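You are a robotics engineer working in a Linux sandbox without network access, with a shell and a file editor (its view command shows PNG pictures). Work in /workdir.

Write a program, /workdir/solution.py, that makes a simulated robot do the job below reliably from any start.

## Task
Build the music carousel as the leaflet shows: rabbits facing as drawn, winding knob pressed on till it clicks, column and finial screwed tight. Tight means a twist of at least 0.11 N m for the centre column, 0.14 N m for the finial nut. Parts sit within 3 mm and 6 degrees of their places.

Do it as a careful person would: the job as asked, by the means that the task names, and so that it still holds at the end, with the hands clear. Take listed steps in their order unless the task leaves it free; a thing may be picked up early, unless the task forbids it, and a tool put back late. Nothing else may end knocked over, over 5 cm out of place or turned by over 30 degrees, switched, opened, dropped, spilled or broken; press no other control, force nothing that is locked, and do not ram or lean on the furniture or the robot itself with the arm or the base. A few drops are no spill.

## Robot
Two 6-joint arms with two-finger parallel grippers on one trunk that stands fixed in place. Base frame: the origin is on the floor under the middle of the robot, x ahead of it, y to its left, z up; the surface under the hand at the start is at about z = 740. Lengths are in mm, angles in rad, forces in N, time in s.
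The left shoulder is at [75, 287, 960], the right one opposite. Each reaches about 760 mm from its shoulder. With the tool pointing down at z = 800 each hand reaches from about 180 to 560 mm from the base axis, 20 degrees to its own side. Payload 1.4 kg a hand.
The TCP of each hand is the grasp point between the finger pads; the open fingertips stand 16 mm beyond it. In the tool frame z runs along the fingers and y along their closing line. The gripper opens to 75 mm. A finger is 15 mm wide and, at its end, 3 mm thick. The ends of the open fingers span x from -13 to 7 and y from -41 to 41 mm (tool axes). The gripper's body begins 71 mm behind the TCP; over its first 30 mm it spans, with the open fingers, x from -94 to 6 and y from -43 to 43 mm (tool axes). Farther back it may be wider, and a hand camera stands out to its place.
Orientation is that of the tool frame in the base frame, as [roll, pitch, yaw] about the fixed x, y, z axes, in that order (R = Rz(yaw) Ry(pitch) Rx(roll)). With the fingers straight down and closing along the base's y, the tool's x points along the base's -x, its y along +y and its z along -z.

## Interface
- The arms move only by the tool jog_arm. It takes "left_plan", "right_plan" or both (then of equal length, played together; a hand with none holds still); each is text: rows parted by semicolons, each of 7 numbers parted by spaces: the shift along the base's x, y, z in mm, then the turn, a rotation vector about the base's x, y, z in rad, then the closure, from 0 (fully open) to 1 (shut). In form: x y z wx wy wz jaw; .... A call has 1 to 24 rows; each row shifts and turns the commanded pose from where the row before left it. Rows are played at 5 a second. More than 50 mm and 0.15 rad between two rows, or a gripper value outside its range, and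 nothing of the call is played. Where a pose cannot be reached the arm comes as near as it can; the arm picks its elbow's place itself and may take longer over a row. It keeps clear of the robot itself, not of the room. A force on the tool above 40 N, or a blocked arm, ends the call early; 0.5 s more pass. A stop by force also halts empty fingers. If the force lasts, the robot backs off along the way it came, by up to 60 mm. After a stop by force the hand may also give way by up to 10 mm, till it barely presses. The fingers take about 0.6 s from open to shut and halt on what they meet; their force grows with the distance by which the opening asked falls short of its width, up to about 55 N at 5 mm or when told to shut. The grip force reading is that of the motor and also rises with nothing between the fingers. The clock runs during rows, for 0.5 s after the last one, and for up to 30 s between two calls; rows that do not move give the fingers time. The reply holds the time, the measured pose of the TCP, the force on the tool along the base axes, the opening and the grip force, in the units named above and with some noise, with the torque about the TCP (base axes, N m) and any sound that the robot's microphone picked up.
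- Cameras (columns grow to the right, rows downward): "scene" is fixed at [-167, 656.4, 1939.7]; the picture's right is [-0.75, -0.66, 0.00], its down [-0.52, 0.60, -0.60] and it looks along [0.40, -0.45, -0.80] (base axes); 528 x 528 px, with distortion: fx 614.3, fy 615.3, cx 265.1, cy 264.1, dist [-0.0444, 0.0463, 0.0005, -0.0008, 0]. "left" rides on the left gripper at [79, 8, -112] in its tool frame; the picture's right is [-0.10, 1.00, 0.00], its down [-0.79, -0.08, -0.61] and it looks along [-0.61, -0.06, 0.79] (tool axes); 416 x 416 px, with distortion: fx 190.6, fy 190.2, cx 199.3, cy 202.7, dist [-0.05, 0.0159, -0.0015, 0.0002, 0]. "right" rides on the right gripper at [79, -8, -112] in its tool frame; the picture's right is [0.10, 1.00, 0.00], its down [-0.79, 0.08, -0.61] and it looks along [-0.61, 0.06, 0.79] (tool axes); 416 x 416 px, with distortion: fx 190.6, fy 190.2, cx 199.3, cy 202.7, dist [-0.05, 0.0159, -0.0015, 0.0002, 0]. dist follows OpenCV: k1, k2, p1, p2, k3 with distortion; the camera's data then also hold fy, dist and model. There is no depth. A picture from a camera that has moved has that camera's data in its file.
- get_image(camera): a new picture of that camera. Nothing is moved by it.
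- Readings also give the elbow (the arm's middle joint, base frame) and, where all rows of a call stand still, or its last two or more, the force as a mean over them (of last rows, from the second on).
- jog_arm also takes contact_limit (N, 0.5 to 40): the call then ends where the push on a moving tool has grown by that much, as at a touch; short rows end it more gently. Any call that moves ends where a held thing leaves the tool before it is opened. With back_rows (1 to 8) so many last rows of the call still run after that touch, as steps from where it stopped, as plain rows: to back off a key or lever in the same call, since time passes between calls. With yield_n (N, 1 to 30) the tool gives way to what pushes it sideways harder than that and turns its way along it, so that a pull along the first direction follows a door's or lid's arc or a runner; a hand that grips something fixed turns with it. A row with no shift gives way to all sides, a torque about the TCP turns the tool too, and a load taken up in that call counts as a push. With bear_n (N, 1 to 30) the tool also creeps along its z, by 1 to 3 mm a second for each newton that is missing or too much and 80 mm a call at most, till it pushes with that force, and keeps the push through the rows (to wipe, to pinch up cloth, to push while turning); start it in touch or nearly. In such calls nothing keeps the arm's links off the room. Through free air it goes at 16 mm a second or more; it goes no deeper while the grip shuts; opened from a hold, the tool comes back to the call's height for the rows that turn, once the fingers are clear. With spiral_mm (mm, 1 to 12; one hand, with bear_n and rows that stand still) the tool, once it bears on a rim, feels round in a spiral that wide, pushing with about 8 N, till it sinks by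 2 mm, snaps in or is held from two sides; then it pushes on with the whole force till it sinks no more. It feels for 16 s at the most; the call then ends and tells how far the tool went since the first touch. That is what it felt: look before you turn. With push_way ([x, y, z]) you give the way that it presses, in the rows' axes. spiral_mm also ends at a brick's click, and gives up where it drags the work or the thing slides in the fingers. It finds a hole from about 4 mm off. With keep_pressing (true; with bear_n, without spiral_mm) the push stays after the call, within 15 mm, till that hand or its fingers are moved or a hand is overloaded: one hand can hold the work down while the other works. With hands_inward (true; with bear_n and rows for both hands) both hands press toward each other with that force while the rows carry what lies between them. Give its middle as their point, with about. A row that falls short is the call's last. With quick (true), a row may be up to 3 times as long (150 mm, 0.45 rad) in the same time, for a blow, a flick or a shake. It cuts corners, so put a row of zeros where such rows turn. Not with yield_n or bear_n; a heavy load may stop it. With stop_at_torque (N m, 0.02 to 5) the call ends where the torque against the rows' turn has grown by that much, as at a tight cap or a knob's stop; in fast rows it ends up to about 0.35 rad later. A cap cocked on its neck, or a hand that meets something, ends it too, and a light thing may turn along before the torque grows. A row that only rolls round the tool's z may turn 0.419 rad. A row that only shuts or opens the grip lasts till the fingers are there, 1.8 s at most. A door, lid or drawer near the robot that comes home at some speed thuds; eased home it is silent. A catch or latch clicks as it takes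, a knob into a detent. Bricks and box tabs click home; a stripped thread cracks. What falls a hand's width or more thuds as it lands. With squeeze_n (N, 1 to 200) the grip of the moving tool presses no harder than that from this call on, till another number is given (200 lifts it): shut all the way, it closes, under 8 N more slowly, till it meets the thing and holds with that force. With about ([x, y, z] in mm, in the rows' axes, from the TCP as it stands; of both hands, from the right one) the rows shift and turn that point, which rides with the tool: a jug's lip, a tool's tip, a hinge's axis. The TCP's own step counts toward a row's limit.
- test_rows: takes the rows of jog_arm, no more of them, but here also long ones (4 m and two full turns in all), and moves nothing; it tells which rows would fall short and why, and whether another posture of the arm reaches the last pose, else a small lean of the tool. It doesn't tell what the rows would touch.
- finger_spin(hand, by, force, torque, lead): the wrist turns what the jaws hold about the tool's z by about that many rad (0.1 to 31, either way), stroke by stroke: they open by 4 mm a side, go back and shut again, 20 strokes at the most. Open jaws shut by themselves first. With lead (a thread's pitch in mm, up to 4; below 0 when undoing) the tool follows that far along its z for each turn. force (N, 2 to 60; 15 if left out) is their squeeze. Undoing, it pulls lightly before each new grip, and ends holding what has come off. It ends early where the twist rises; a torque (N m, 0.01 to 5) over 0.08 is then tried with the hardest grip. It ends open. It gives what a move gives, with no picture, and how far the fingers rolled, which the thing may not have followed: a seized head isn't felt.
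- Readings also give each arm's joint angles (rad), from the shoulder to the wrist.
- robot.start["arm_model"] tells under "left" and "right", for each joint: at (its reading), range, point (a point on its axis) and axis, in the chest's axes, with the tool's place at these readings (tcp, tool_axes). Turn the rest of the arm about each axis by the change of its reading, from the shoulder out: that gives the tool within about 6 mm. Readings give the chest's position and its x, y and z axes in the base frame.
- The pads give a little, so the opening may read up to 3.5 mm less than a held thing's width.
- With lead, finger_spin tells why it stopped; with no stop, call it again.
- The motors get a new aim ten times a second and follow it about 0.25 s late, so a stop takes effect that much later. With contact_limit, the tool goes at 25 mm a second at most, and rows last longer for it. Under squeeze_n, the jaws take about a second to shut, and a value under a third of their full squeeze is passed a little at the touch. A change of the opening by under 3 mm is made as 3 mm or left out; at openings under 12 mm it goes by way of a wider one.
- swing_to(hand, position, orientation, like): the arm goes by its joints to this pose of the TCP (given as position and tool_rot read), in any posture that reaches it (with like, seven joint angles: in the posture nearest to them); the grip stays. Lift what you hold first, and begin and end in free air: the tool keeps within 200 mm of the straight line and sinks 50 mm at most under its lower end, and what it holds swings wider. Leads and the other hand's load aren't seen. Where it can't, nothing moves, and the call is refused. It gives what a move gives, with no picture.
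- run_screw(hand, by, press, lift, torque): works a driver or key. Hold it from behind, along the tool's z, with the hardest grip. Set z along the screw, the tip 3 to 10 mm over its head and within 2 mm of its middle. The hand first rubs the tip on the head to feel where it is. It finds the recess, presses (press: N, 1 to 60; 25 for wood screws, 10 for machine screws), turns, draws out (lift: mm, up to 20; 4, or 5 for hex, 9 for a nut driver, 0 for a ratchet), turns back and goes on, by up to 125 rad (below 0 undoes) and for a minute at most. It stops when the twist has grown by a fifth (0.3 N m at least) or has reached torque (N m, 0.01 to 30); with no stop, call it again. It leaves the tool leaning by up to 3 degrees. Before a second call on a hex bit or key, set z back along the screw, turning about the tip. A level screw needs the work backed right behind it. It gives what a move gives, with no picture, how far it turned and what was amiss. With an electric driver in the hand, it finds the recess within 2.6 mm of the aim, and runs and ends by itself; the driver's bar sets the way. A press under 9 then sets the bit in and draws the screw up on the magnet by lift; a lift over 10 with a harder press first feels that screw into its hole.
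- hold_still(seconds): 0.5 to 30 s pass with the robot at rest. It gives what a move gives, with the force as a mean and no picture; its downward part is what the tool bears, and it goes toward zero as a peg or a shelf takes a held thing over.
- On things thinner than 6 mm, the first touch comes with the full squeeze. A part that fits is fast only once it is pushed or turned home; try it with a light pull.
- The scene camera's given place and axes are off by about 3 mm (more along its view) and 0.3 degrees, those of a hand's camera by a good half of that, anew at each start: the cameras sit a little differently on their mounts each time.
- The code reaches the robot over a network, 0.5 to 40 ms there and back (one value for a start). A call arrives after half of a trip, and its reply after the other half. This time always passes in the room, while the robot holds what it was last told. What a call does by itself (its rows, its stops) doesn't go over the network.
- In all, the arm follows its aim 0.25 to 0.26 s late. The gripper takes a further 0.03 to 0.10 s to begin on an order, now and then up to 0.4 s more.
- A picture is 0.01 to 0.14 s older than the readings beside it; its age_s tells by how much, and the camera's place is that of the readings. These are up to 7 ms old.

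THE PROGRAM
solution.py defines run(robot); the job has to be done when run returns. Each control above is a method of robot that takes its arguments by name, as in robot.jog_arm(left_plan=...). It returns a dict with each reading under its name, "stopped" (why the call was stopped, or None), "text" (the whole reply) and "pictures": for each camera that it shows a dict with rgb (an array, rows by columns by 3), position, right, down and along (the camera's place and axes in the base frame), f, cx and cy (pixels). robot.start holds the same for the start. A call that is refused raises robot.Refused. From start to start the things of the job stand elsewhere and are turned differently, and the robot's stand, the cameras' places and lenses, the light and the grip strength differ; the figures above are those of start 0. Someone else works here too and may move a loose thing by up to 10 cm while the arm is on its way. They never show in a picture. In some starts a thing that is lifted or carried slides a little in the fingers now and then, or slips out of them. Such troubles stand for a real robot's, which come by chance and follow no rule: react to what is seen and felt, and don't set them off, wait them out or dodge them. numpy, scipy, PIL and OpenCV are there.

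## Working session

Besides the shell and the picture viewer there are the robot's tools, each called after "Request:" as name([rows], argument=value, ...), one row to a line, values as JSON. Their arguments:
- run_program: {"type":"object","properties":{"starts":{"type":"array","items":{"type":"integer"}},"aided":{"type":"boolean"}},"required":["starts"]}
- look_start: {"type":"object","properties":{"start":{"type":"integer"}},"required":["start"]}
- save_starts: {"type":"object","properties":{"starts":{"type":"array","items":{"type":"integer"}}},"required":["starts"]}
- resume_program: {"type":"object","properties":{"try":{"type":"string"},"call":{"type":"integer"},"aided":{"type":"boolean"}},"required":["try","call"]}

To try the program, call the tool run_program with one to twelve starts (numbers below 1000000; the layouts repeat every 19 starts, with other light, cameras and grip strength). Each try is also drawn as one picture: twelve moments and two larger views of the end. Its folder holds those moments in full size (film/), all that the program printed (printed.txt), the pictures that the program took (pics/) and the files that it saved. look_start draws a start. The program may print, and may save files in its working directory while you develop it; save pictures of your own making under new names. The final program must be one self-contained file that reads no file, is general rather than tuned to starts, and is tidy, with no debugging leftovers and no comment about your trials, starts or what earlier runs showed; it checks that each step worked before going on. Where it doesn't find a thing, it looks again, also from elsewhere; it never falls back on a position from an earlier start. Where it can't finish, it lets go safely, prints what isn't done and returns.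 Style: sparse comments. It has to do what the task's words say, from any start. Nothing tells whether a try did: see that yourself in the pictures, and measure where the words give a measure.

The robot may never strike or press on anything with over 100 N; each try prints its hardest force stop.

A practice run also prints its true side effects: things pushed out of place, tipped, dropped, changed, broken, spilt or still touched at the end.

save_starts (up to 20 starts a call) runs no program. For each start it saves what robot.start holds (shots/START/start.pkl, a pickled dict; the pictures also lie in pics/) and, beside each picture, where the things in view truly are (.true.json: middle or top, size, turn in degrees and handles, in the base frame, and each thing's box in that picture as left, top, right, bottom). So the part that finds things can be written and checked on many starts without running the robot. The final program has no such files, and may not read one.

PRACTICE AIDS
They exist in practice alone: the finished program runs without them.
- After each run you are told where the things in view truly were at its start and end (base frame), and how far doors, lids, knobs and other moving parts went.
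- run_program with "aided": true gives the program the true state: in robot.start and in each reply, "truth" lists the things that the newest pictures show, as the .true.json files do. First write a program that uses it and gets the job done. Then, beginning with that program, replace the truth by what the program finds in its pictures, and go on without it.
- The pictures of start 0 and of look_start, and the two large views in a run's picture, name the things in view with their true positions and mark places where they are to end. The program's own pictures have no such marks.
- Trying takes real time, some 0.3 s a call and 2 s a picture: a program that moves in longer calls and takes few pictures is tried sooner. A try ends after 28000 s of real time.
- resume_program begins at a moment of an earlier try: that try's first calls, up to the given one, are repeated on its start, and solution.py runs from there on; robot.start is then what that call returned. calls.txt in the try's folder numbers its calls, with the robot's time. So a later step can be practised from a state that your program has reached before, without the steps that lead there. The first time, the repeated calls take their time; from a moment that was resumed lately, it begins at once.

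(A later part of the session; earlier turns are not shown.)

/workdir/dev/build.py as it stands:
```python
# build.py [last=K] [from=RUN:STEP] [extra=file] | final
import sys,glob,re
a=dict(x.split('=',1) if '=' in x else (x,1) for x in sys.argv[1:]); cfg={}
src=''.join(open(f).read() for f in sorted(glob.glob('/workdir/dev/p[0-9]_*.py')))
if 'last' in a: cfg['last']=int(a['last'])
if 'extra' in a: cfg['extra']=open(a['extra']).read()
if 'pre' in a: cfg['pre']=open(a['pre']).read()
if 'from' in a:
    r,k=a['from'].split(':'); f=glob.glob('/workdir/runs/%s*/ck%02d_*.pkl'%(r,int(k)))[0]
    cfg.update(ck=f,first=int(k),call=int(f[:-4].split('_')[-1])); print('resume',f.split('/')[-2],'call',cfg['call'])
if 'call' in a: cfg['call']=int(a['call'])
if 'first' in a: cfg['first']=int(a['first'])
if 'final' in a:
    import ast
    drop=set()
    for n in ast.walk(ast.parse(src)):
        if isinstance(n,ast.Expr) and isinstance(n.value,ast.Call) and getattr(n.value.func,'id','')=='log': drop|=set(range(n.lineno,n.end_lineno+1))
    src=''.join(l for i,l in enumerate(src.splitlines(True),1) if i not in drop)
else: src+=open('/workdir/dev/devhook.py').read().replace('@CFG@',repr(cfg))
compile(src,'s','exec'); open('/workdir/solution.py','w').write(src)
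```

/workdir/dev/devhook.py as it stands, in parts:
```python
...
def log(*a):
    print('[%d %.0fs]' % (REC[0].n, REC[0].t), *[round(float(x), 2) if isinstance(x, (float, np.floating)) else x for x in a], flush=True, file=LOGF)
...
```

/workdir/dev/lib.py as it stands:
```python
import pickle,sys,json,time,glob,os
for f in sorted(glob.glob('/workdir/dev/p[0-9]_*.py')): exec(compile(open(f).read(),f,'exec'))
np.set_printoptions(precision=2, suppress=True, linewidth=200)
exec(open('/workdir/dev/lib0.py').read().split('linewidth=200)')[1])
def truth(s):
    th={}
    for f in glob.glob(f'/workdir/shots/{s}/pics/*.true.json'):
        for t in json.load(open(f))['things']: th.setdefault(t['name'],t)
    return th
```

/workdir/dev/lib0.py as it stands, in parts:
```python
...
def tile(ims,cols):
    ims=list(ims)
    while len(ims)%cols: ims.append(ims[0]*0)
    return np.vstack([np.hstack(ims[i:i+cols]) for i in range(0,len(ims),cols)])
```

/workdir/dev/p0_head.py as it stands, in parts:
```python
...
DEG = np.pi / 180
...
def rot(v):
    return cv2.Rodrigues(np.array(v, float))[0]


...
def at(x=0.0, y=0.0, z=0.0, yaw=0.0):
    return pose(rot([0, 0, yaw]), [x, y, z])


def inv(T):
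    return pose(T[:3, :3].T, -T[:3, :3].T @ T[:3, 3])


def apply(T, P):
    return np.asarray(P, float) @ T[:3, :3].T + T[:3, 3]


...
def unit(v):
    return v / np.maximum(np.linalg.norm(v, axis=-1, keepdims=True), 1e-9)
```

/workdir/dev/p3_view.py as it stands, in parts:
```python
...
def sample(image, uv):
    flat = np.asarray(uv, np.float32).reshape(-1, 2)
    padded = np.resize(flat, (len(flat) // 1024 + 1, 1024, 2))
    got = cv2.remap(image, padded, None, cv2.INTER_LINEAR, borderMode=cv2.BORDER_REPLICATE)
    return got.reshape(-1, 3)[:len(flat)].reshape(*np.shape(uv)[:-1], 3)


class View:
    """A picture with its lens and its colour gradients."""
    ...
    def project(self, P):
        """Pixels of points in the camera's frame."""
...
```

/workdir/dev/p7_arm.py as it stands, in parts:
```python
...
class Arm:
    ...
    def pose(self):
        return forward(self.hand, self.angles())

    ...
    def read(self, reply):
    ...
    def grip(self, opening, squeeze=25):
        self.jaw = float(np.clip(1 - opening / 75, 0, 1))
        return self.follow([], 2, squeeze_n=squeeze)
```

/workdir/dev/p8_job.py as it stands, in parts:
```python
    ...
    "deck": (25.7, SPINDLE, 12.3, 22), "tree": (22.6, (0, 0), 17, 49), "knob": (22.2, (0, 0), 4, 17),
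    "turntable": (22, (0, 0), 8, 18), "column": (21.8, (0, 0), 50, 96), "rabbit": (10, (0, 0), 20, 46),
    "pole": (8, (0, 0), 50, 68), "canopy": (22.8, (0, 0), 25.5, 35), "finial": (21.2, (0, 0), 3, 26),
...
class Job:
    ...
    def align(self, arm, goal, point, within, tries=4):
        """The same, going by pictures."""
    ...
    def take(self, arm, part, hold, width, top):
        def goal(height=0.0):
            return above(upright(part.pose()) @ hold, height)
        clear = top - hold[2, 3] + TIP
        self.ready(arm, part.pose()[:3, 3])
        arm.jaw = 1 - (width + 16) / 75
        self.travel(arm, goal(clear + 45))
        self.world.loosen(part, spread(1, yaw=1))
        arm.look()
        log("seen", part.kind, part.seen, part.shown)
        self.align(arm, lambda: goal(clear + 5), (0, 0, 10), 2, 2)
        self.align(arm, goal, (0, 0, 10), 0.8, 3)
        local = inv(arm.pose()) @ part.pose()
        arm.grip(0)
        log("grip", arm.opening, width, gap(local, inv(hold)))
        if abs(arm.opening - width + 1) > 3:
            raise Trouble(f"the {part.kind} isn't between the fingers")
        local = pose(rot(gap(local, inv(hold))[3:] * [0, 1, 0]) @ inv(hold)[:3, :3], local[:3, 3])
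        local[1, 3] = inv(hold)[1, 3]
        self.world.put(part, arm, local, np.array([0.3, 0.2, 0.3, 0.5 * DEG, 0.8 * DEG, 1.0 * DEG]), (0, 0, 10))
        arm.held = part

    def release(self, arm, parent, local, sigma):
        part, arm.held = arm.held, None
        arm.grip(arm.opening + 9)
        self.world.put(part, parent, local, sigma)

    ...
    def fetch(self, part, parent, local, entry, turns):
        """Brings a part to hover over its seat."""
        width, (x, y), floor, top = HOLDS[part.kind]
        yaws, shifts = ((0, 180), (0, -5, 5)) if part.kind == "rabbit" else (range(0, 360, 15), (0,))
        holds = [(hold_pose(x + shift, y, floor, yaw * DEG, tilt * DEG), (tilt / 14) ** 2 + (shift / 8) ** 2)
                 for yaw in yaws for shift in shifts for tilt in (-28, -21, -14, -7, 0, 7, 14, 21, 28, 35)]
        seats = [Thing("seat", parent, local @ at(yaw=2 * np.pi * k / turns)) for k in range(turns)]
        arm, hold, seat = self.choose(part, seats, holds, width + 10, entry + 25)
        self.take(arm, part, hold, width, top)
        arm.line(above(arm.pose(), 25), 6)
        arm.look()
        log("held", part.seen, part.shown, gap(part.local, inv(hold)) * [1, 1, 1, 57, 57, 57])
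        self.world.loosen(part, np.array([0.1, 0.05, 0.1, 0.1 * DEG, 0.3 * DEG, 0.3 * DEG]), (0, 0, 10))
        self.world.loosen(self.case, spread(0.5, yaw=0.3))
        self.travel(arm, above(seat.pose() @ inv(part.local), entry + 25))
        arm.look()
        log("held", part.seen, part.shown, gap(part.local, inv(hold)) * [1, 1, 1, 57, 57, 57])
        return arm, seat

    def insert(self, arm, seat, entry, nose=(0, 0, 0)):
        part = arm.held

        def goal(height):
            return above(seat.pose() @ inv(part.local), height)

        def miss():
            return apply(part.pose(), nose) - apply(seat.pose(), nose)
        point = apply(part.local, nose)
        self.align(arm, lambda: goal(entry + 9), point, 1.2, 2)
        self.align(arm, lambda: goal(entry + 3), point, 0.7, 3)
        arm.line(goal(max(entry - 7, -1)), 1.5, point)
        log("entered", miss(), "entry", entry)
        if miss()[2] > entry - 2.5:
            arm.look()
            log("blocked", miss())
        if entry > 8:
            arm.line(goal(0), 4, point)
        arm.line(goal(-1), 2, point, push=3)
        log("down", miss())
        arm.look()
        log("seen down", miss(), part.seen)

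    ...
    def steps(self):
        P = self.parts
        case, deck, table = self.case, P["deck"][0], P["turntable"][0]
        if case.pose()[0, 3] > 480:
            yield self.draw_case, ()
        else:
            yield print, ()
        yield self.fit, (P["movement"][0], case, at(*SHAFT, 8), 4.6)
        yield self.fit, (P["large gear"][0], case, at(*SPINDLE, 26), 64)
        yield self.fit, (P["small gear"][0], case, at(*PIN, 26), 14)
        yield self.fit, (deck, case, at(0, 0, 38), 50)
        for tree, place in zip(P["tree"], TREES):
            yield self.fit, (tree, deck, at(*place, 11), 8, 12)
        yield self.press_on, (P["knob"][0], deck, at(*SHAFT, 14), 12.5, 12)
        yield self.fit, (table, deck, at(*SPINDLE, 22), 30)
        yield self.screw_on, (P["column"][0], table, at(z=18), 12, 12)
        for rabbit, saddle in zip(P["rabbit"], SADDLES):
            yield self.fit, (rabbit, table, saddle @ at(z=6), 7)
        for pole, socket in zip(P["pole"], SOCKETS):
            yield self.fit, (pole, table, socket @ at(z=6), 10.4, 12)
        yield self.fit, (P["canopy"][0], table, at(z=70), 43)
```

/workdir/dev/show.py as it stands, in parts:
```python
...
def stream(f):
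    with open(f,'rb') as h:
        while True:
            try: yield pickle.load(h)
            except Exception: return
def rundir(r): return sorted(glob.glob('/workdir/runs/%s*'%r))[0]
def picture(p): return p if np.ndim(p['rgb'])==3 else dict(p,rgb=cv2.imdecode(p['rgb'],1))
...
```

```bash
cd /workdir; python - <<'E'
p='dev/p8_job.py'; s=open(p).read()
s=s.replace("(rabbit, table, saddle @ at(z=6), 7)","(rabbit, table, saddle @ pose(rot([4 * DEG, 0, 0]), [0, 0, 6]), 7)").replace('"rabbit": (10, (0, 0), 20, 46)','"rabbit": (10, (0, 0), 23, 46)')
s=s.replace("holds, width + 10, entry + 25)","holds, width + 6, entry + 25)")
s=s.replace("arm.grip(arm.opening + 9)","arm.grip(arm.opening + 7)")
s=s.replace("self.align(arm, goal, (0, 0, 10), 0.8, 3)","self.align(arm, goal, (0, 0, 10), 1.2, 2)").replace("(0, 0, 10), 2, 2)","(0, 0, 10), 3, 2)").replace("point, 1.2, 2)","point, 2, 2)").replace("point, 0.7, 3)","point, 0.8, 3)")
open(p,'w').write(s)
E
python dev/build.py from=019:13; python dev/refine.py turntable,column,knob,deck,tree 015 016 019; python dev/show.py 019 2.5 3 1 599-601 614-616 713
```

```text
resume 019_start0 call 717
('column', 'circle', 3.9, 71.6) n 159 trust 0.99 seen 0.86 dr,dz [-0.05  0.77]
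('column', 'circle', 3.9, 94.4) n 248 trust 0.68 seen 0.76 dr,dz [ 0.1  -0.06]
('column', 'circle', 10.9, 0) n 320 trust 0.79 seen 0.18 dr,dz [ 0.3 -0.2]
('column', 'circle', 10.9, 71.6) n 537 trust 0.71 seen 0.64 dr,dz [ 0.09 -0.19]
('column', 'side', 3.9, 71.6, 3.9, 94.4) n 417 trust 0.94 seen 0.90 dr,dz [ 0.01 -0.  ]
('column', 'side', 3.9, 94.4, 2.9, 95.4) n 8 trust 0.92 seen 0.73 dr,dz [1.33 0.  ]
('column', 'side', 10.9, 0, 10.9, 71.6) n 1057 trust 0.90 seen 0.40 dr,dz [-0.06  0.  ]
('deck', 'circle', 4, 19) n 45 trust 0.22 seen 0.93 dr,dz [ 0.04 -0.02]
('deck', 'circle', 4.3, 22) n 35 trust 1.00 seen 1.00 dr,dz [ 0.01 -0.39]
('deck', 'circle', 4.4, 11.02) n 4 trust 0.28 seen 0.78 dr,dz [ 0.55 -0.04]
('deck', 'circle', 7.8, 11) n 350 trust 0.94 seen 0.87 dr,dz [ 0.16 -0.16]
('deck', 'circle', 7.8, 19) n 281 trust 0.51 seen 0.66 dr,dz [-0.01  0.33]
('deck', 'circle', 12.5, 11) n 75 trust 1.00 seen 0.93 dr,dz [ 0.2 -0.9]
('deck', 'circle', 12.5, 22) n 117 trust 0.78 seen 0.99 dr,dz [ 0.54 -0.78]
('deck', 'side', 4.3, 22, 4.3, 11) n 3 trust 1.00 seen 1.00 dr,dz [-0.08 -0.  ]
('deck', 'side', 7.8, 11, 7.8, 19) n 155 trust 0.89 seen 0.89 dr,dz [-0.08  0.  ]
('deck', 'side', 12.5, 11, 12.5, 22) n 25 trust 0.90 seen 0.91 dr,dz [0.4 0. ]
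('knob', 'circle', 9, 17) n 173 trust 0.99 seen 1.00 dr,dz [ 0.71 -0.36]
('knob', 'circle', 11.1, 0) n 430 trust 0.97 seen 0.49 dr,dz [-0.21 -0.43]
('knob', 'circle', 11.1, 15) n 834 trust 0.73 seen 0.75 dr,dz [ 0.27 -0.36]
('knob', 'side', 11.1, 0, 11.1, 15) n 241 trust 0.93 seen 0.83 dr,dz [-0.05 -0.  ]
('knob', 'side', 11.1, 15, 9, 17) n 14 trust 0.97 seen 0.98 dr,dz [0.35 0.  ]
('tree', 'circle', 9, 16) n 247 trust 0.77 seen 0.53 dr,dz [0.5  0.81]
('tree', 'side', 4.2, 0, 4.2, 16) n 36 trust 0.38 seen 0.11 dr,dz [0.22 0.  ]
('tree', 'side', 5, 46.8, 0, 49) n 28 trust 0.92 seen 1.00 dr,dz [0.55 0.  ]
('tree', 'side', 9, 16, 11.3, 20) n 100 trust 0.88 seen 0.82 dr,dz [ 0.12 -0.  ]
('tree', 'side', 11.3, 20, 11.3, 33.5) n 534 trust 0.95 seen 1.00 dr,dz [ 0.02 -0.  ]
('tree', 'side', 11.3, 33.5, 5, 46.8) n 439 trust 0.95 seen 0.93 dr,dz [-0.05 -0.  ]
('turntable', 'circle', 4.1, 16.4) n 1043 trust 0.77 seen 0.29 dr,dz [-0.24 -0.38]
('turntable', 'circle', 4.1, 18) n 86 trust 1.00 seen 0.92 dr,dz [-0.01 -0.02]
('turntable', 'circle', 7.4, 6) n 893 trust 0.91 seen 0.64 dr,dz [-0.31 -0.45]
('turntable', 'circle', 7.4, 16.4) n 1687 trust 0.68 seen 0.43 dr,dz [-0.35  0.23]
('turntable', 'circle', 11, 6) n 198 trust 0.55 seen 0.60 dr,dz [ 0.28 -0.26]
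('turntable', 'circle', 11, 18) n 99 trust 0.50 seen 0.54 dr,dz [ 0.11 -0.11]
('turntable', 'circle', 59.5, 0) n 1055 trust 0.82 seen 0.52 dr,dz [-1.51 -0.33]
('turntable', 'circle', 59.5, 6) n 3147 trust 0.85 seen 0.86 dr,dz [-1.51 -0.18]
('turntable', 'side', 4.1, 16.4, 4.1, 6) n 126 trust 0.71 seen 0.36 dr,dz [-0.24  0.  ]
('turntable', 'side', 4.1, 18, 4.1, 6) n 9 trust 1.00 seen 0.89 dr,dz [-0.31  0.  ]
('turntable', 'side', 7.4, 6, 7.4, 16.4) n 580 trust 0.88 seen 0.48 dr,dz [-0.22  0.  ]
('turntable', 'side', 11, 6, 11, 18) n 25 trust 0.36 seen 0.10 dr,dz [-0.65  0.  ]
('turntable', 'side', 59.5, 0, 59.5, 6) n 84 trust 0.99 seen 0.97 dr,dz [-1.42 -0.  ]
[601, 616, 713]
```

Request:
resume_program(try="019_start0", call=717, aided=true)

```text
start 0: the program ran to its end; ended at 1283 s after 226 calls; force stops 0; side effects: none; picture: runs/020_start0/film.png
truly, at the start (base frame, mm): music box case middle [549.0, 12.0, 785.0], turned -64.0 degrees; clockwork movement middle [373.0, 220.0, 773.0], turned -82.0 degrees; small gear middle [368.0, 295.0, 752.0], turned -82.0 degrees; large gear middle [361.0, 380.0, 752.0], turned -82.0 degrees; carousel deck middle [514.0, 406.0, 756.0], turned -82.0 degrees; carousel turntable middle [595.0, -226.0, 754.0], turned -91.0 degrees; little tree middle [496.0, 242.0, 769.0], turned -82.0 degrees; little tree middle [565.0, 251.0, 769.0], turned -82.0 degrees; wooden rabbit middle [476.0, -194.0, 768.0], turned -91.0 degrees; brass pole middle [411.0, -193.0, 779.0], turned -91.0 degrees; wooden rabbit middle [475.0, -259.0, 768.0], turned -91.0 degrees; brass pole middle [410.0, -248.0, 779.0], turned -91.0 degrees; wooden rabbit middle [474.0, -324.0, 768.0], turned -91.0 degrees; brass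 pole middle [409.0, -303.0, 779.0], turned -91.0 degrees; wooden rabbit middle [473.0, -389.0, 768.0], turned -91.0 degrees; brass pole middle [409.0, -358.0, 779.0], turned -91.0 degrees
truly, at the end (base frame, mm): music box case middle [369.0, 21.0, 785.0], turned -63.0 degrees; carousel deck middle [369.0, 21.0, 789.0], turned -63.0 degrees; carousel turntable middle [379.0, 3.0, 809.0], turned -64.0 degrees; little tree middle [351.0, 95.0, 813.0], turned -92.0 degrees; little tree middle [394.0, 92.0, 813.0], turned -122.0 degrees; wooden rabbit middle [346.0, -12.0, 829.0], turned -64.0 degrees; brass pole middle [395.0, 50.0, 840.0], turned -50.0 degrees; brass pole middle [333.0, 19.0, 840.0], turned -49.0 degrees; wooden rabbit middle [363.0, 36.0, 829.0], turned -154.0 degrees; brass pole middle [363.0, -43.0, 840.0], turned -78.0 degrees; striped canopy middle [379.0, 3.0, 887.0], turned -62.0 degrees; winding knob middle [317.0, 60.0, 801.0], turned -153.0 degrees; centre column middle [379.0, 3.0, 867.0], turned -34.0 degrees; finial nut middle [503.0, -440.0, 758.0], turned -91.0 degrees; right carousel tray middle [519.0, -310.0, 748.0], turned -91.0 degrees; left carousel tray middle [461.0, 348.0, 747.0], turned -82.0 degrees
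```

```bash
cd /workdir; dev/L 020 -v -e align -e held -e grip -e ==== -e "seen [rp]"; cat runs/020*/printed.txt | tail -5
```

```text
[717 0s] choose rabbit 5.09 right tilt 21.0 room 3.9 [array([-0.26,  0.82,  1.45,  0.97, -0.35, -1.84]), array([0.9 , 0.62, 1.55, 0.65, 0.2 , 0.36])]
[745 1030s] entered [-0.47 -1.13 -1.18] entry 7
[746 1031s] down [-1.9  -1.8  -3.54]
[747 1031s] seen down [-1.79 -1.63 -3.85] 0.41
[751 1036s] placed rabbit [ 1.56 -0.29 -1.    0.18  2.96 -0.82] 0.47
[751 1036s] choose pole 1.07 right tilt 14.0 room 13.45 [array([0.31, 0.48, 1.92, 0.5 , 0.01, 0.05]), array([ 0.68,  0.75,  1.21,  0.95, -0.08, -0.33])]
[777 1072s] entered [ 0.15 -0.02  5.82] entry 10.4
[779 1074s] down [-0.63 -1.13 -1.56]
[780 1074s] seen down [-0.06 -0.58 -1.6 ] 0.41
[784 1080s] placed pole [ 0.09  0.06 -2.66  0.27  0.06  0.  ] 0.65
[784 1080s] choose pole 1.06 right tilt 14.0 room 14.16 [array([0.16, 0.44, 1.98, 0.48, 0.04, 0.16]), array([0.82, 0.83, 1.07, 0.99, 0.02, 0.06])]
[821 1127s] entered [0.54 2.13 8.86] entry 10.4
[822 1127s] blocked [0.69 2.01 8.61]
[824 1131s] down [0.96 1.18 7.08]
[825 1131s] seen down [1.27 1.91 8.2 ] 0.77
[829 1136s] placed pole [ 0.12  0.21 -0.96 -0.73  0.96 -0.02] 0.74
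[829 1136s] choose pole 0.31 right tilt 7.0 room 12.79 [array([0.01, 0.52, 1.85, 0.65, 0.  , 0.01]), array([0.87, 0.67, 1.34, 1.  , 0.01, 0.11])]
[862 1179s] entered [0.19 0.02 5.43] entry 10.4
[864 1181s] down [ 0.22 -0.1  -1.03]
[865 1181s] seen down [ 0.23  0.55 -0.57] 0.02
[869 1186s] placed pole [ 0.27  0.18 -0.49 -0.19  0.13 -0.  ] 0.35
[869 1186s] choose pole 0.37 right tilt 7.0 room 12.74 [array([-0.14,  0.53,  1.83,  0.66, -0.02, -0.14]), array([0.69, 0.59, 1.48, 0.96, 0.05, 0.45])]
[906 1234s] entered [0.76 0.03 4.85] entry 10.4
[908 1236s] down [ 0.34  0.06 -0.64]
[909 1236s] seen down [ 0.23  0.7  -0.7 ] 0.03
[913 1241s] placed pole [ 0.73 -0.24 -0.12  0.45  0.13  0.01] 0.57
[913 1241s] choose canopy 2.31 right tilt 21.0 room 5.11 [array([-0.12,  1.05,  1.02,  0.71, -0.04, -0.11]), array([0.79, 0.49, 1.48, 0.81, 0.11, 0.28])]
[915 1246s] seen canopy 0.89 249.28
[936 1274s] entered [-0.71 -1.25 34.68] entry 43
[938 1278s] down [-1.32 -0.7   0.99]
[939 1278s] seen down [-0.86 -0.4   0.95] 0.63
[943 1283s] placed canopy [-0.14 -0.62  0.74  0.08  0.06  0.  ] 0.56
[943 1283s] end real 418
```

```bash
cd /workdir; ls runs
python dev/show.py 020 2 3 1 747 825 829 865 936 943
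```

```text
002_start3
003_start3
004_start8
005_start8
006_start8
008_start0
009_start0
010_start0
011_start0
012_start0
013_start0
014_start0
015_start0
016_start0
017_start0
018_start0
019_start0
020_start0
[747, 825, 829, 865, 943]
```

View /workdir/v/a.png

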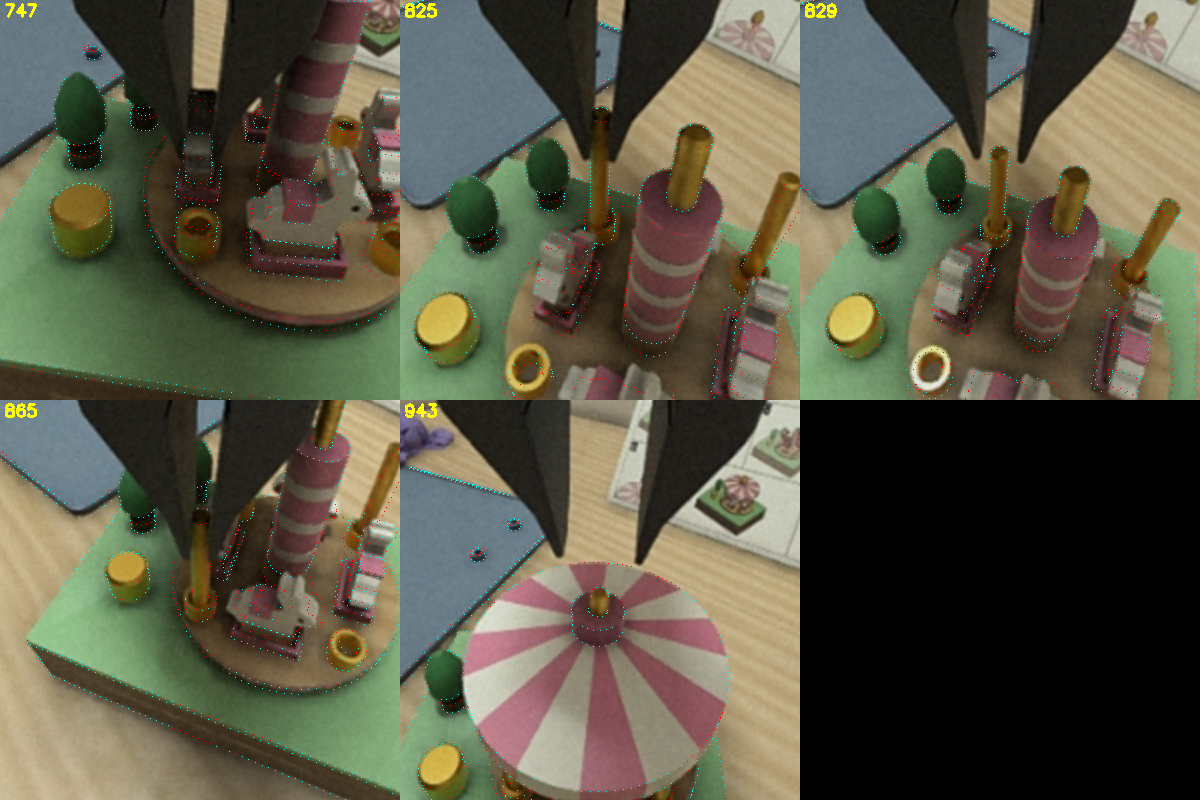

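```bash
cd /workdir; cat > /tmp/c.py <<'E'
__name__='x'
exec(open('/workdir/dev/show.py').read())
d=rundir('020'); obs={o[0]:o for o in stream(d+'/obs.pkl')}; calls={c[0]:c for c in stream(d+'/calls.pkl') if c[0] in (747,825,865,869)}
for n in calls:
    _,hand,before,cam,st,dt=obs[n]; v=View(picture(calls[n][3]['pictures'][hand]))
    T=[t[1] for t in st['things'] if t[0]=='column'][0]; e=apply(inv(T),cam[:3,3]); u=unit(e[:2])*11
    z=np.arange(0,72,1.); c=sample(v.rgb,v.project(apply(inv(cam)@T,np.c_[np.tile(u,(72,1)),z])))
    r=np.log(c[:,0]/c[:,1]); print(n,''.join('#' if x>0.3 else '.' for x in r), c[r>0.3].mean(0), c[r<0.2].mean(0))
print('    '+''.join(str(i//10) if i%10==0 else ' ' for i in range(72)))
E
python /tmp/c.py; python dev/refine.py pole,canopy,finial 020 | cut -c1-110
```

```text
747 ############.......############........#############.......############# [51.21 30.33 29.36] [61.87 56.11 46.55]
825 ############......#############.......#############.......############## [85.07 52.5  49.2 ] [97.26 86.01 70.66]
865 ....########......##############......##############.......############# [78.42 48.24 46.25] [89.7  79.31 66.26]
869 ###########.......#############.......#############........############# [80.61 49.77 46.27] [92.48 81.09 67.13]
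    0         1         2         3         4         5         6         7 
('canopy', 'circle', 4.2, 34.8) n 92 trust 1.00 seen 0.99 dr,dz [-0.12 -0.05]
('canopy', 'circle', 11.4, 24.6) n 232 trust 0.99 seen 0.77 dr,dz [-0.32 -0.39]
('canopy', 'circle', 11.4, 34.8) n 190 trust 0.74 seen 0.53 dr,dz [0.02 0.07]
('canopy', 'circle', 60, 0) n 452 trust 0.88 seen 0.51 dr,dz [-0.17 -0.22]
('canopy', 'circle', 60, 10.8) n 1077 trust 0.78 seen 0.83 dr,dz [0.03 0.08]
('canopy', 'side', 4.2, 34.8, 4.2, 24.6) n 8 trust 1.00 seen 1.00 dr,dz [-0.35  0.  ]
('canopy', 'side', 11.4, 24.6, 11.4, 34.8) n 30 trust 0.85 seen 0.79 dr,dz [-0.26 -0.  ]
('canopy', 'side', 60, 0, 60, 10.8) n 67 trust 0.87 seen 0.75 dr,dz [-0.04  0.  ]
('finial', 'circle', 2.4, 25.4) n 56 trust 0.47 seen 0.90 dr,dz [-0.25  0.33]
('finial', 'circle', 10.6, 0) n 72 trust 0.99 seen 0.67 dr,dz [-0.26 -0.7 ]
('finial', 'circle', 10.6, 11.7) n 152 trust 0.72 seen 0.86 dr,dz [ 0.01 -0.37]
('finial', 'side', 10.6, 0, 10.6, 11.7) n 62 trust 0.96 seen 0.81 dr,dz [-0.38  0.  ]
('finial', 'side', 10.6, 11.7, 2.4, 25.4) n 66 trust 0.98 seen 1.00 dr,dz [-0.08 -0.  ]
('pole', 'circle', 4, 0) n 115 trust 0.64 seen 0.49 dr,dz [-0.92 -0.26]
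('pole', 'circle', 4, 67) n 649 trust 0.67 seen 0.80 dr,dz [-0.15  0.03]
('pole', 'side', 4, 0, 4, 67) n 2814 trust 0.88 seen 0.84 dr,dz [-0.47 -0.  ]
('pole', 'side', 4, 67, 3, 68) n 41 trust 0.94 seen 0.95 dr,dz [-0.04 -0.  ]
```

```bash
cd /workdir && ls && ls dev && wc -l dev/p*.py
```

```text
dev
pics
runs
shots
solution.py
start0
sv
v
L
ba.py
ba1.pkl
ba2.pkl
ba3.pkl
base0.py
build.py
cam0.py
crop.py
devhook.py
gfit.py
gfit2.py
grip.pkl
kin.pkl
lag.py
lib.py
lib0.py
mont.py
p0_head.py
p1_shape.py
p2_parts.py
p3_view.py
p4_kin.py
p5_world.py
p6_find.py
p7_arm.py
p8_job.py
pm.py
refine.py
show.py
   68 dev/p0_head.py
  123 dev/p1_shape.py
  109 dev/p2_parts.py
  136 dev/p3_view.py
   67 dev/p4_kin.py
  152 dev/p5_world.py
   54 dev/p6_find.py
  132 dev/p7_arm.py
  296 dev/p8_job.py
   58 dev/pm.py
 1195 total
```

```bash
cd /workdir && cat dev/p0_head.py dev/p1_shape.py dev/p2_parts.py
```

```text
"""Builds the music carousel of the leaflet, guided by models fitted to the pictures."""
from copy import copy
from functools import cached_property

import cv2
import numpy as np
from scipy.linalg import block_diag
from scipy.spatial import ConvexHull
from scipy.spatial.transform import Rotation

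TABLE = 740.0
DEG = np.pi / 180


# ---------------------------------------------------------------- poses

def rot(v):
    return cv2.Rodrigues(np.array(v, float))[0]


def rotvec(R):
    return Rotation.from_matrix(R).as_rotvec()


def pose(R, p):
    T = np.eye(4)
    T[:3, :3], T[:3, 3] = R, p
    return T


def at(x=0.0, y=0.0, z=0.0, yaw=0.0):
    return pose(rot([0, 0, yaw]), [x, y, z])


def inv(T):
    return pose(T[:3, :3].T, -T[:3, :3].T @ T[:3, 3])


def apply(T, P):
    return np.asarray(P, float) @ T[:3, :3].T + T[:3, 3]


def yaw_of(T):
    return np.arctan2(T[1, 0] - T[0, 1], T[0, 0] + T[1, 1])


def wrap(a, period=2 * np.pi):
    return (a + period / 2) % period - period / 2


def nudged(T, d):
    """T shifted by d[:3] and turned by d[3:] about its own origin, in the outer axes."""
    return pose(rot(d[3:]) @ T[:3, :3], T[:3, 3] + d[:3])


def gap(A, B):
    """The nudge that takes B to A."""
    return np.r_[A[:3, 3] - B[:3, 3], rotvec(A[:3, :3] @ B[:3, :3].T)]


def norm(v):
    return float(np.linalg.norm(v))


def unit(v):
    return v / np.maximum(np.linalg.norm(v, axis=-1, keepdims=True), 1e-9)


# ---------------------------------------------------------------- shapes

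class Shape:
    """A rigid thing made of turned profiles and convex blocks."""

    def __init__(self):
        self.cones, self.hulls, self.circles, self.lines = [], [], [], []
        self.corners = []

    def turned(self, colour, profile, x=0.0, y=0.0, creases=None):
        """Profile points (r, z) run up the outside and inward over the top."""
        for a, b in zip(profile, profile[1:]):
            self.cones.append((x, y, *a, *b, *colour))
        for i, (r, z) in enumerate(profile):
            if r > 0 and (creases is None or i in creases):
                self.circles.append((x, y, r, z))
            self.corners += [(x - r, y - r, z), (x + r, y + r, z)]
        return self

    def tube(self, colour, outer, inner, z0, z1, x=0.0, y=0.0):
        self.turned(colour, [(outer, z0), (outer, z1), (inner, z1)], x, y)
        if inner:
            self.turned(np.multiply(colour, 0.35), [(inner, z1), (inner, z0), (0, z0 + 0.01)], x, y, creases=())
        return self

    def block(self, colour, points, edges=True):
        P = np.array(points, float)
        planes = ConvexHull(P).equations
        planes = planes[np.sort(np.unique(planes.round(3) + 0.0, axis=0, return_index=True)[1])]
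        self.hulls.append((planes, colour))
        on = (np.abs(P @ planes[:, :3].T + planes[:, 3]) < 0.02).astype(int)
        if edges:
            self.lines += [(P[i], P[j]) for i, j in zip(*np.nonzero(np.triu(on @ on.T >= 2, 1)))]
        self.corners += list(P)
        return self

    def box(self, colour, a, b, z0, z1, T=np.eye(4), edges=True):
        corners = [(x, y, z) for x in (-a / 2, a / 2) for y in (-b / 2, b / 2) for z in (z0, z1)]
        return self.block(colour, apply(T, corners), edges)

    def frame(self, colour, a, b, wall, z0, z1, T=np.eye(4)):
        """Four walls round an opening of a by b."""
        for s in (-1, 1):
            self.box(colour, a + 2 * wall, wall, z0, z1, T @ at(0, s * (b + wall) / 2), False)
            self.box(colour, wall, b, z0, z1, T @ at(s * (a + wall) / 2), False)
        for w in (0, wall):
            ring = [(sx * (a / 2 + w), sy * (b / 2 + w)) for sx, sy in ((-1, -1), (1, -1), (1, 1), (-1, 1))]
            for p, q in zip(ring, ring[1:] + ring[:1]):
                for line in ([(*p, z0), (*q, z0)], [(*p, z1), (*q, z1)], [(*p, z0), (*p, z1)]):
                    self.lines.append(tuple(apply(T, line)))
        return self

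    @cached_property
    def ball(self):
        lo, hi = np.min(self.corners, 0), np.max(self.corners, 0)
        return (lo + hi) / 2, norm(hi - lo) / 2

    def distance(self, P):
        """About how far each point lies outside the shape."""
        d = np.full(len(P), np.inf)
        for x, y, r0, z0, r1, z1, *_ in self.cones:
            if z1 > z0 + 0.05:
                side = np.hypot(P[:, 0] - x, P[:, 1] - y) - np.interp(P[:, 2], (z0, z1), (r0, r1))
                end = np.maximum(z0 - P[:, 2], P[:, 2] - z1)
                d = np.minimum(d, np.where((side > 0) & (end > 0), np.hypot(side, end), np.maximum(side, end)))
        for planes, _ in self.hulls:
            d = np.minimum(d, (P @ planes[:, :3].T + planes[:, 3]).max(1))
        return d

    def edges(self, eye, step):
        """Points and tangents along the creases and along the outline as seen from eye."""
        lines = list(self.lines)
        for x, y, r0, z0, r1, z1, *_ in self.cones:
            if abs(z1 - z0) > 0.5:
                c = (r0 + (r1 - r0) * (eye[2] - z0) / (z1 - z0)) / (np.hypot(eye[0] - x, eye[1] - y) + 1e-9)
                for s in (-1, 1) if abs(c) < 1 else ():
                    a = np.arctan2(eye[1] - y, eye[0] - x) + s * np.arccos(c)
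                    u, o = np.array([np.cos(a), np.sin(a), 0]), np.array([x, y, 0])
                    lines.append((o + r0 * u + [0, 0, z0], o + r1 * u + [0, 0, z1]))
        P, T = [], []
        for p, q in lines:
            n = int(norm(q - p) / step + 0.613)
            P.append(p + (q - p) * ((np.arange(n) + 0.5) / max(n, 1))[:, None])
            T.append(np.tile(unit(q - p), (n, 1)))
        for x, y, r, z in self.circles:
            n = int(2 * np.pi * r / step) + 3
            a = np.arange(n) * 2 * np.pi / n
            P.append(np.c_[x + r * np.cos(a), y + r * np.sin(a), np.full(n, z)])
            T.append(np.c_[-np.sin(a), np.cos(a), np.zeros(n)])
        return np.vstack(P), np.vstack(T)

    def cast(self, eye, D):
        """Distance, normal and colour where the rays from eye along D first meet the shape."""
        far, N, C = np.full(len(D), np.inf), np.zeros((len(D), 3)), np.zeros((len(D), 3))
        for x, y, r0, z0, r1, z1, *colour in self.cones:
            ox, oy = eye[0] - x, eye[1] - y
            if abs(z1 - z0) < 0.05:
                t = (z0 - eye[2]) / (D[:, 2] + 1e-12)
                r = np.hypot(ox + t * D[:, 0], oy + t * D[:, 1])
                ok = (r >= min(r0, r1)) & (r <= max(r0, r1))
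            else:
                k = (r1 - r0) / (z1 - z0)
                re = r0 + k * (eye[2] - z0)
                a = D[:, 0] ** 2 + D[:, 1] ** 2 - (k * D[:, 2]) ** 2 + 1e-12
                b = ox * D[:, 0] + oy * D[:, 1] - re * k * D[:, 2]
                disc = b * b - a * (ox * ox + oy * oy - re * re)
                t = (-b - np.sign(z1 - z0) * np.sqrt(np.abs(disc))) / a
                z = eye[2] + t * D[:, 2]
                ok = (disc > 0) & (z >= min(z0, z1)) & (z <= max(z0, z1))
            i = np.nonzero(ok & (t > 0) & (t < far))[0]
            if len(i):
                radial = unit(np.c_[ox + t[i] * D[i, 0], oy + t[i] * D[i, 1]])
                far[i], N[i], C[i] = t[i], unit(np.c_[radial * (z1 - z0), np.full(len(i), r0 - r1)]), colour
        for planes, colour in self.hulls:
            toward = D @ planes[:, :3].T + 1e-12
            t = -(planes[:, :3] @ eye + planes[:, 3]) / toward
            enter = np.where(toward < 0, t, -np.inf)
            t_in = enter.max(1)
            i = np.nonzero((t_in < np.where(toward > 0, t, np.inf).min(1)) & (t_in > 0) & (t_in < far))[0]
            far[i], N[i], C[i] = t_in[i], planes[enter[i].argmax(1), :3], colour
        return far, N, C




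# ---------------------------------------------------------------- the kit and the gripper

PINE, WALNUT, MAPLE, BARK = (205, 172, 118), (92, 62, 48), (185, 145, 85), (60, 42, 30)
BRASS, STEEL, AMBER, WHITE = (190, 138, 35), (140, 135, 125), (215, 148, 30), (215, 210, 195)
GREEN, FIR, PINK, BLUE, SLATE = (135, 190, 115), (38, 95, 48), (200, 105, 130), (100, 120, 135), (80, 95, 108)
DARK = (45, 44, 40)

SPINDLE, PIN, SHAFT = (20, 0), (-28, -17), (-58, -28)
TREES = ((-74, 18), (-52, 55))
SADDLES = [at(yaw=k * np.pi / 2) @ at(0, -36) for k in range(4)]
SOCKETS = [at(yaw=(k + 0.5) * np.pi / 2) @ at(49) for k in range(4)]

# What lies where on each tray.
LAYOUT = {
    "base tray": [("movement", 115, -105), ("large gear", -45, -95), ("small gear", 40, -100), ("deck", -50, 60),
                  ("tree", 110, 20), ("tree", 110, 90), ("knob", -125, -100)],
    "top tray": [("turntable", -85, 75), ("column", 122, -110), ("canopy", 60, 75), ("finial", 130, -15)]
    + [("rabbit", -115 + 65 * k, -45) for k in range(4)] + [("pole", -115 + 55 * k, -110) for k in range(4)],
}


def tray_shape(name):
    s = Shape().box(BLUE, 312, 292, 0, 5, edges=False)
    rim = [(0, 0), (0, 10.1), (1.2, 11.3), (2.8, 11.3), (4, 10.1), (4, 0)]
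    for side in (-1, 1):
        s.block(BLUE, [(end * 146, side * (150 - u), z) for u, z in rim for end in (-1, 1)])
        s.block(BLUE, [(side * (160 - u), end * 136, z) for u, z in rim for end in (-1, 1)])
    s.lines = [(p, q) for p, q in s.lines if norm(p - q) > 50]
    cups = {"tree": (8, 5, 5, 13.5), "pole": (8, 5.4, 5, 17), "column": (15, 12.4, 5, 14.7)}
    for kind, x, y in LAYOUT[name]:
        if kind in cups:
            s.tube(SLATE, *cups[kind], x, y)
        elif kind == "rabbit":
            s.frame(SLATE, 27, 13.2, 2.3, 5, 12, at(x, y))
    return s


def kit_shapes():
    S = {name: tray_shape(name) for name in LAYOUT}
    s = S["case"] = Shape().frame(WALNUT, 174, 134, 8, 0, 44).box(WALNUT, 174, 134, 0, 8)
    s.turned(BRASS, [(7.8, 8), (7.8, 26), (3.7, 26), (3.7, 88.5), (2.2, 90), (0, 90)], *SPINDLE)
    s.turned(BRASS, [(4.9, 8), (4.9, 26), (2.7, 26), (2.7, 39), (1.7, 40), (0, 40)], *PIN)
    s.frame(MAPLE, 44.5, 36.9, 2.4, 8, 12.5, at(*SHAFT))
    s = S["movement"] = Shape().box(STEEL, 41.2, 33.4, 0, 15.2).tube(BRASS, 10, 0, 18, 21.8)
    s.turned((170, 160, 145), [(2.9, 21.8), (2.9, 55.5), (1.9, 56.5), (0, 56.5)])
    S["small gear"] = Shape().turned(WHITE, [(21.2, 0), (21.2, 3.9), (7.9, 3.9)]).tube(WHITE, 7.9, 2.7, 3.9, 15)
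    S["large gear"] = Shape().turned(AMBER, [(29, 0), (29, 3.7), (9.2, 3.7)]).tube(AMBER, 9.2, 4.2, 3.7, 15)
    s = S["deck"] = Shape().box(GREEN, 190, 150, 6, 11).tube(MAPLE, 12.5, 4.3, 11, 22, *SPINDLE)
    s.turned((30, 40, 25), [(4.4, 11.02), (0, 11.02)], *SHAFT)
    for place in TREES:
        s.tube(BARK, 7.8, 4, 11, 19, *place)
    s = S["tree"] = Shape().turned(BARK, [(4.2, 0), (4.2, 16)], creases=())
    s.turned(FIR, [(9, 16), (11.3, 20), (11.3, 33.5), (5, 46.8), (0, 49)], creases=(0,))
    S["knob"] = Shape().turned(BRASS, [(11.1, 0), (11.1, 15), (9, 17), (0, 17)])
    s = S["turntable"] = Shape().turned((150, 85, 85), [(59.5, 0), (59.5, 6)])
    s.turned(MAPLE, [(59.5, 6), (11, 6)], creases=()).tube(MAPLE, 11, 4.1, 6, 18)
    for saddle, socket in zip(SADDLES, SOCKETS):
        s.frame(PINK, 24.9, 11, 3.1, 6, 12.8, saddle).tube(BRASS, 7.4, 4.1, 6, 16.4, *socket[:2, 3])
    s = S["column"] = Shape().turned(PINK, [(10.9, 0), (10.9, 71.6), (3.9, 71.6)])
    s.turned((140, 100, 25), [(3.9, 71.6), (3.9, 94.4), (2.9, 95.4), (0, 95.4)], creases=(1,))
    s = S["rabbit"] = Shape().box((165, 125, 65), 24.2, 9.7, 0, 11.6).box(PINK, 9, 10.7, 22, 30.4, at(-3.8))
    for outline in ([(-12.5, 12), (-13, 24), (-9, 29.5), (2, 30), (10.5, 24), (10, 12)],
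                    [(-13, 15), (-18, 18), (-18, 20), (-13, 21.5)],
                    [(2, 30), (5, 33.5), (10.5, 35), (14, 33.5), (18, 29.5), (17.5, 26.5), (10.5, 24)],
                    [(5, 33.5), (2.5, 43), (4, 45), (9.5, 44.5), (10.5, 35)]):
        s.block(WHITE, [(x, y, z) for x, z in outline for y in (-5, 5)])
    S["pole"] = Shape().turned(BRASS, [(4, 0), (4, 67), (3, 68), (0, 68)], creases=(0, 1))
    s = S["canopy"] = Shape().turned((210, 160, 165), [(60, 0), (60, 10.8), (11.4, 24.6)])
    s.tube(PINK, 11.4, 4.2, 24.6, 34.8)
    S["finial"] = Shape().turned(BRASS, [(10.6, 0), (10.6, 11.7), (2.4, 25.4), (0, 25.4)])
    return S


SHAPES = kit_shapes()

# A finger's sections in the tool frame: z, x of the back edge, y of the inner and of the outer face.
FINGER = np.array([(13.6, -4, -0.2, 2.7), (0, -19.1, 0.4, 5.2), (-12, -28.6, 0.9, 7.2), (-30, -43.6, 1.6, 14.5),
                   (-42, -53.3, 2.1, 19.6), (-50, -68, 2.5, 22.9), (-56, -94, 2.7, 23.7), (-63.3, -94, 3, 24.5)])
FRONT, TIP = 6.5, 16.0


def finger_shape(side, carriage):
    s = Shape()
    levels = [[(x, side * y, z) for x in (FRONT, back) for y in ys] for z, back, *ys in FINGER]
    for lower, upper in zip(levels, levels[1:]):
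        s.block(DARK, lower + upper)
    if carriage:
        s.box(DARK, 48.5, 60.6, -69.5, -63.2, at(-19.8, -5.2 * side))
    return s


def palm_shape(side):
    s = Shape().box(DARK, 86, 81.6, -80, -70.6, at(-45, -2.7 * side)).box(DARK, 70, 73.4, -86.9, -80, at(-43.4))
    return s.turned(DARK, [(28.4, -170), (28.4, -86.9)], -44)


def gripper_points(opening):
    """Points over the fingers, the palm, the wrist and the camera, to keep clear of things."""
    P = []
    for z in np.arange(TIP, -65, -4):
        back, inner, outer = (np.interp(-z, -FINGER[:, 0], FINGER[:, k]) for k in (1, 2, 3))
        P += [(x, side * (opening / 2 + y), z) for side in (-1, 1) for y in (inner, outer)
              for x in np.linspace(back, FRONT, int((FRONT - back) / 6) + 2)]
    P += [(x, y, z) for x in np.linspace(-94, 6, 14) for y in np.linspace(-43, 43, 12) for z in (-64, -100)]
    P += [(x, y, z) for x in (-110, -44, 10) for y in (-45, 0, 45) for z in (-140, -190)]
    P += [(x, y, z) for x in (20, 45, 65, 80, 98) for y in (-22, 0, 22) for z in (-98, -130)]
    return np.array(P)
```

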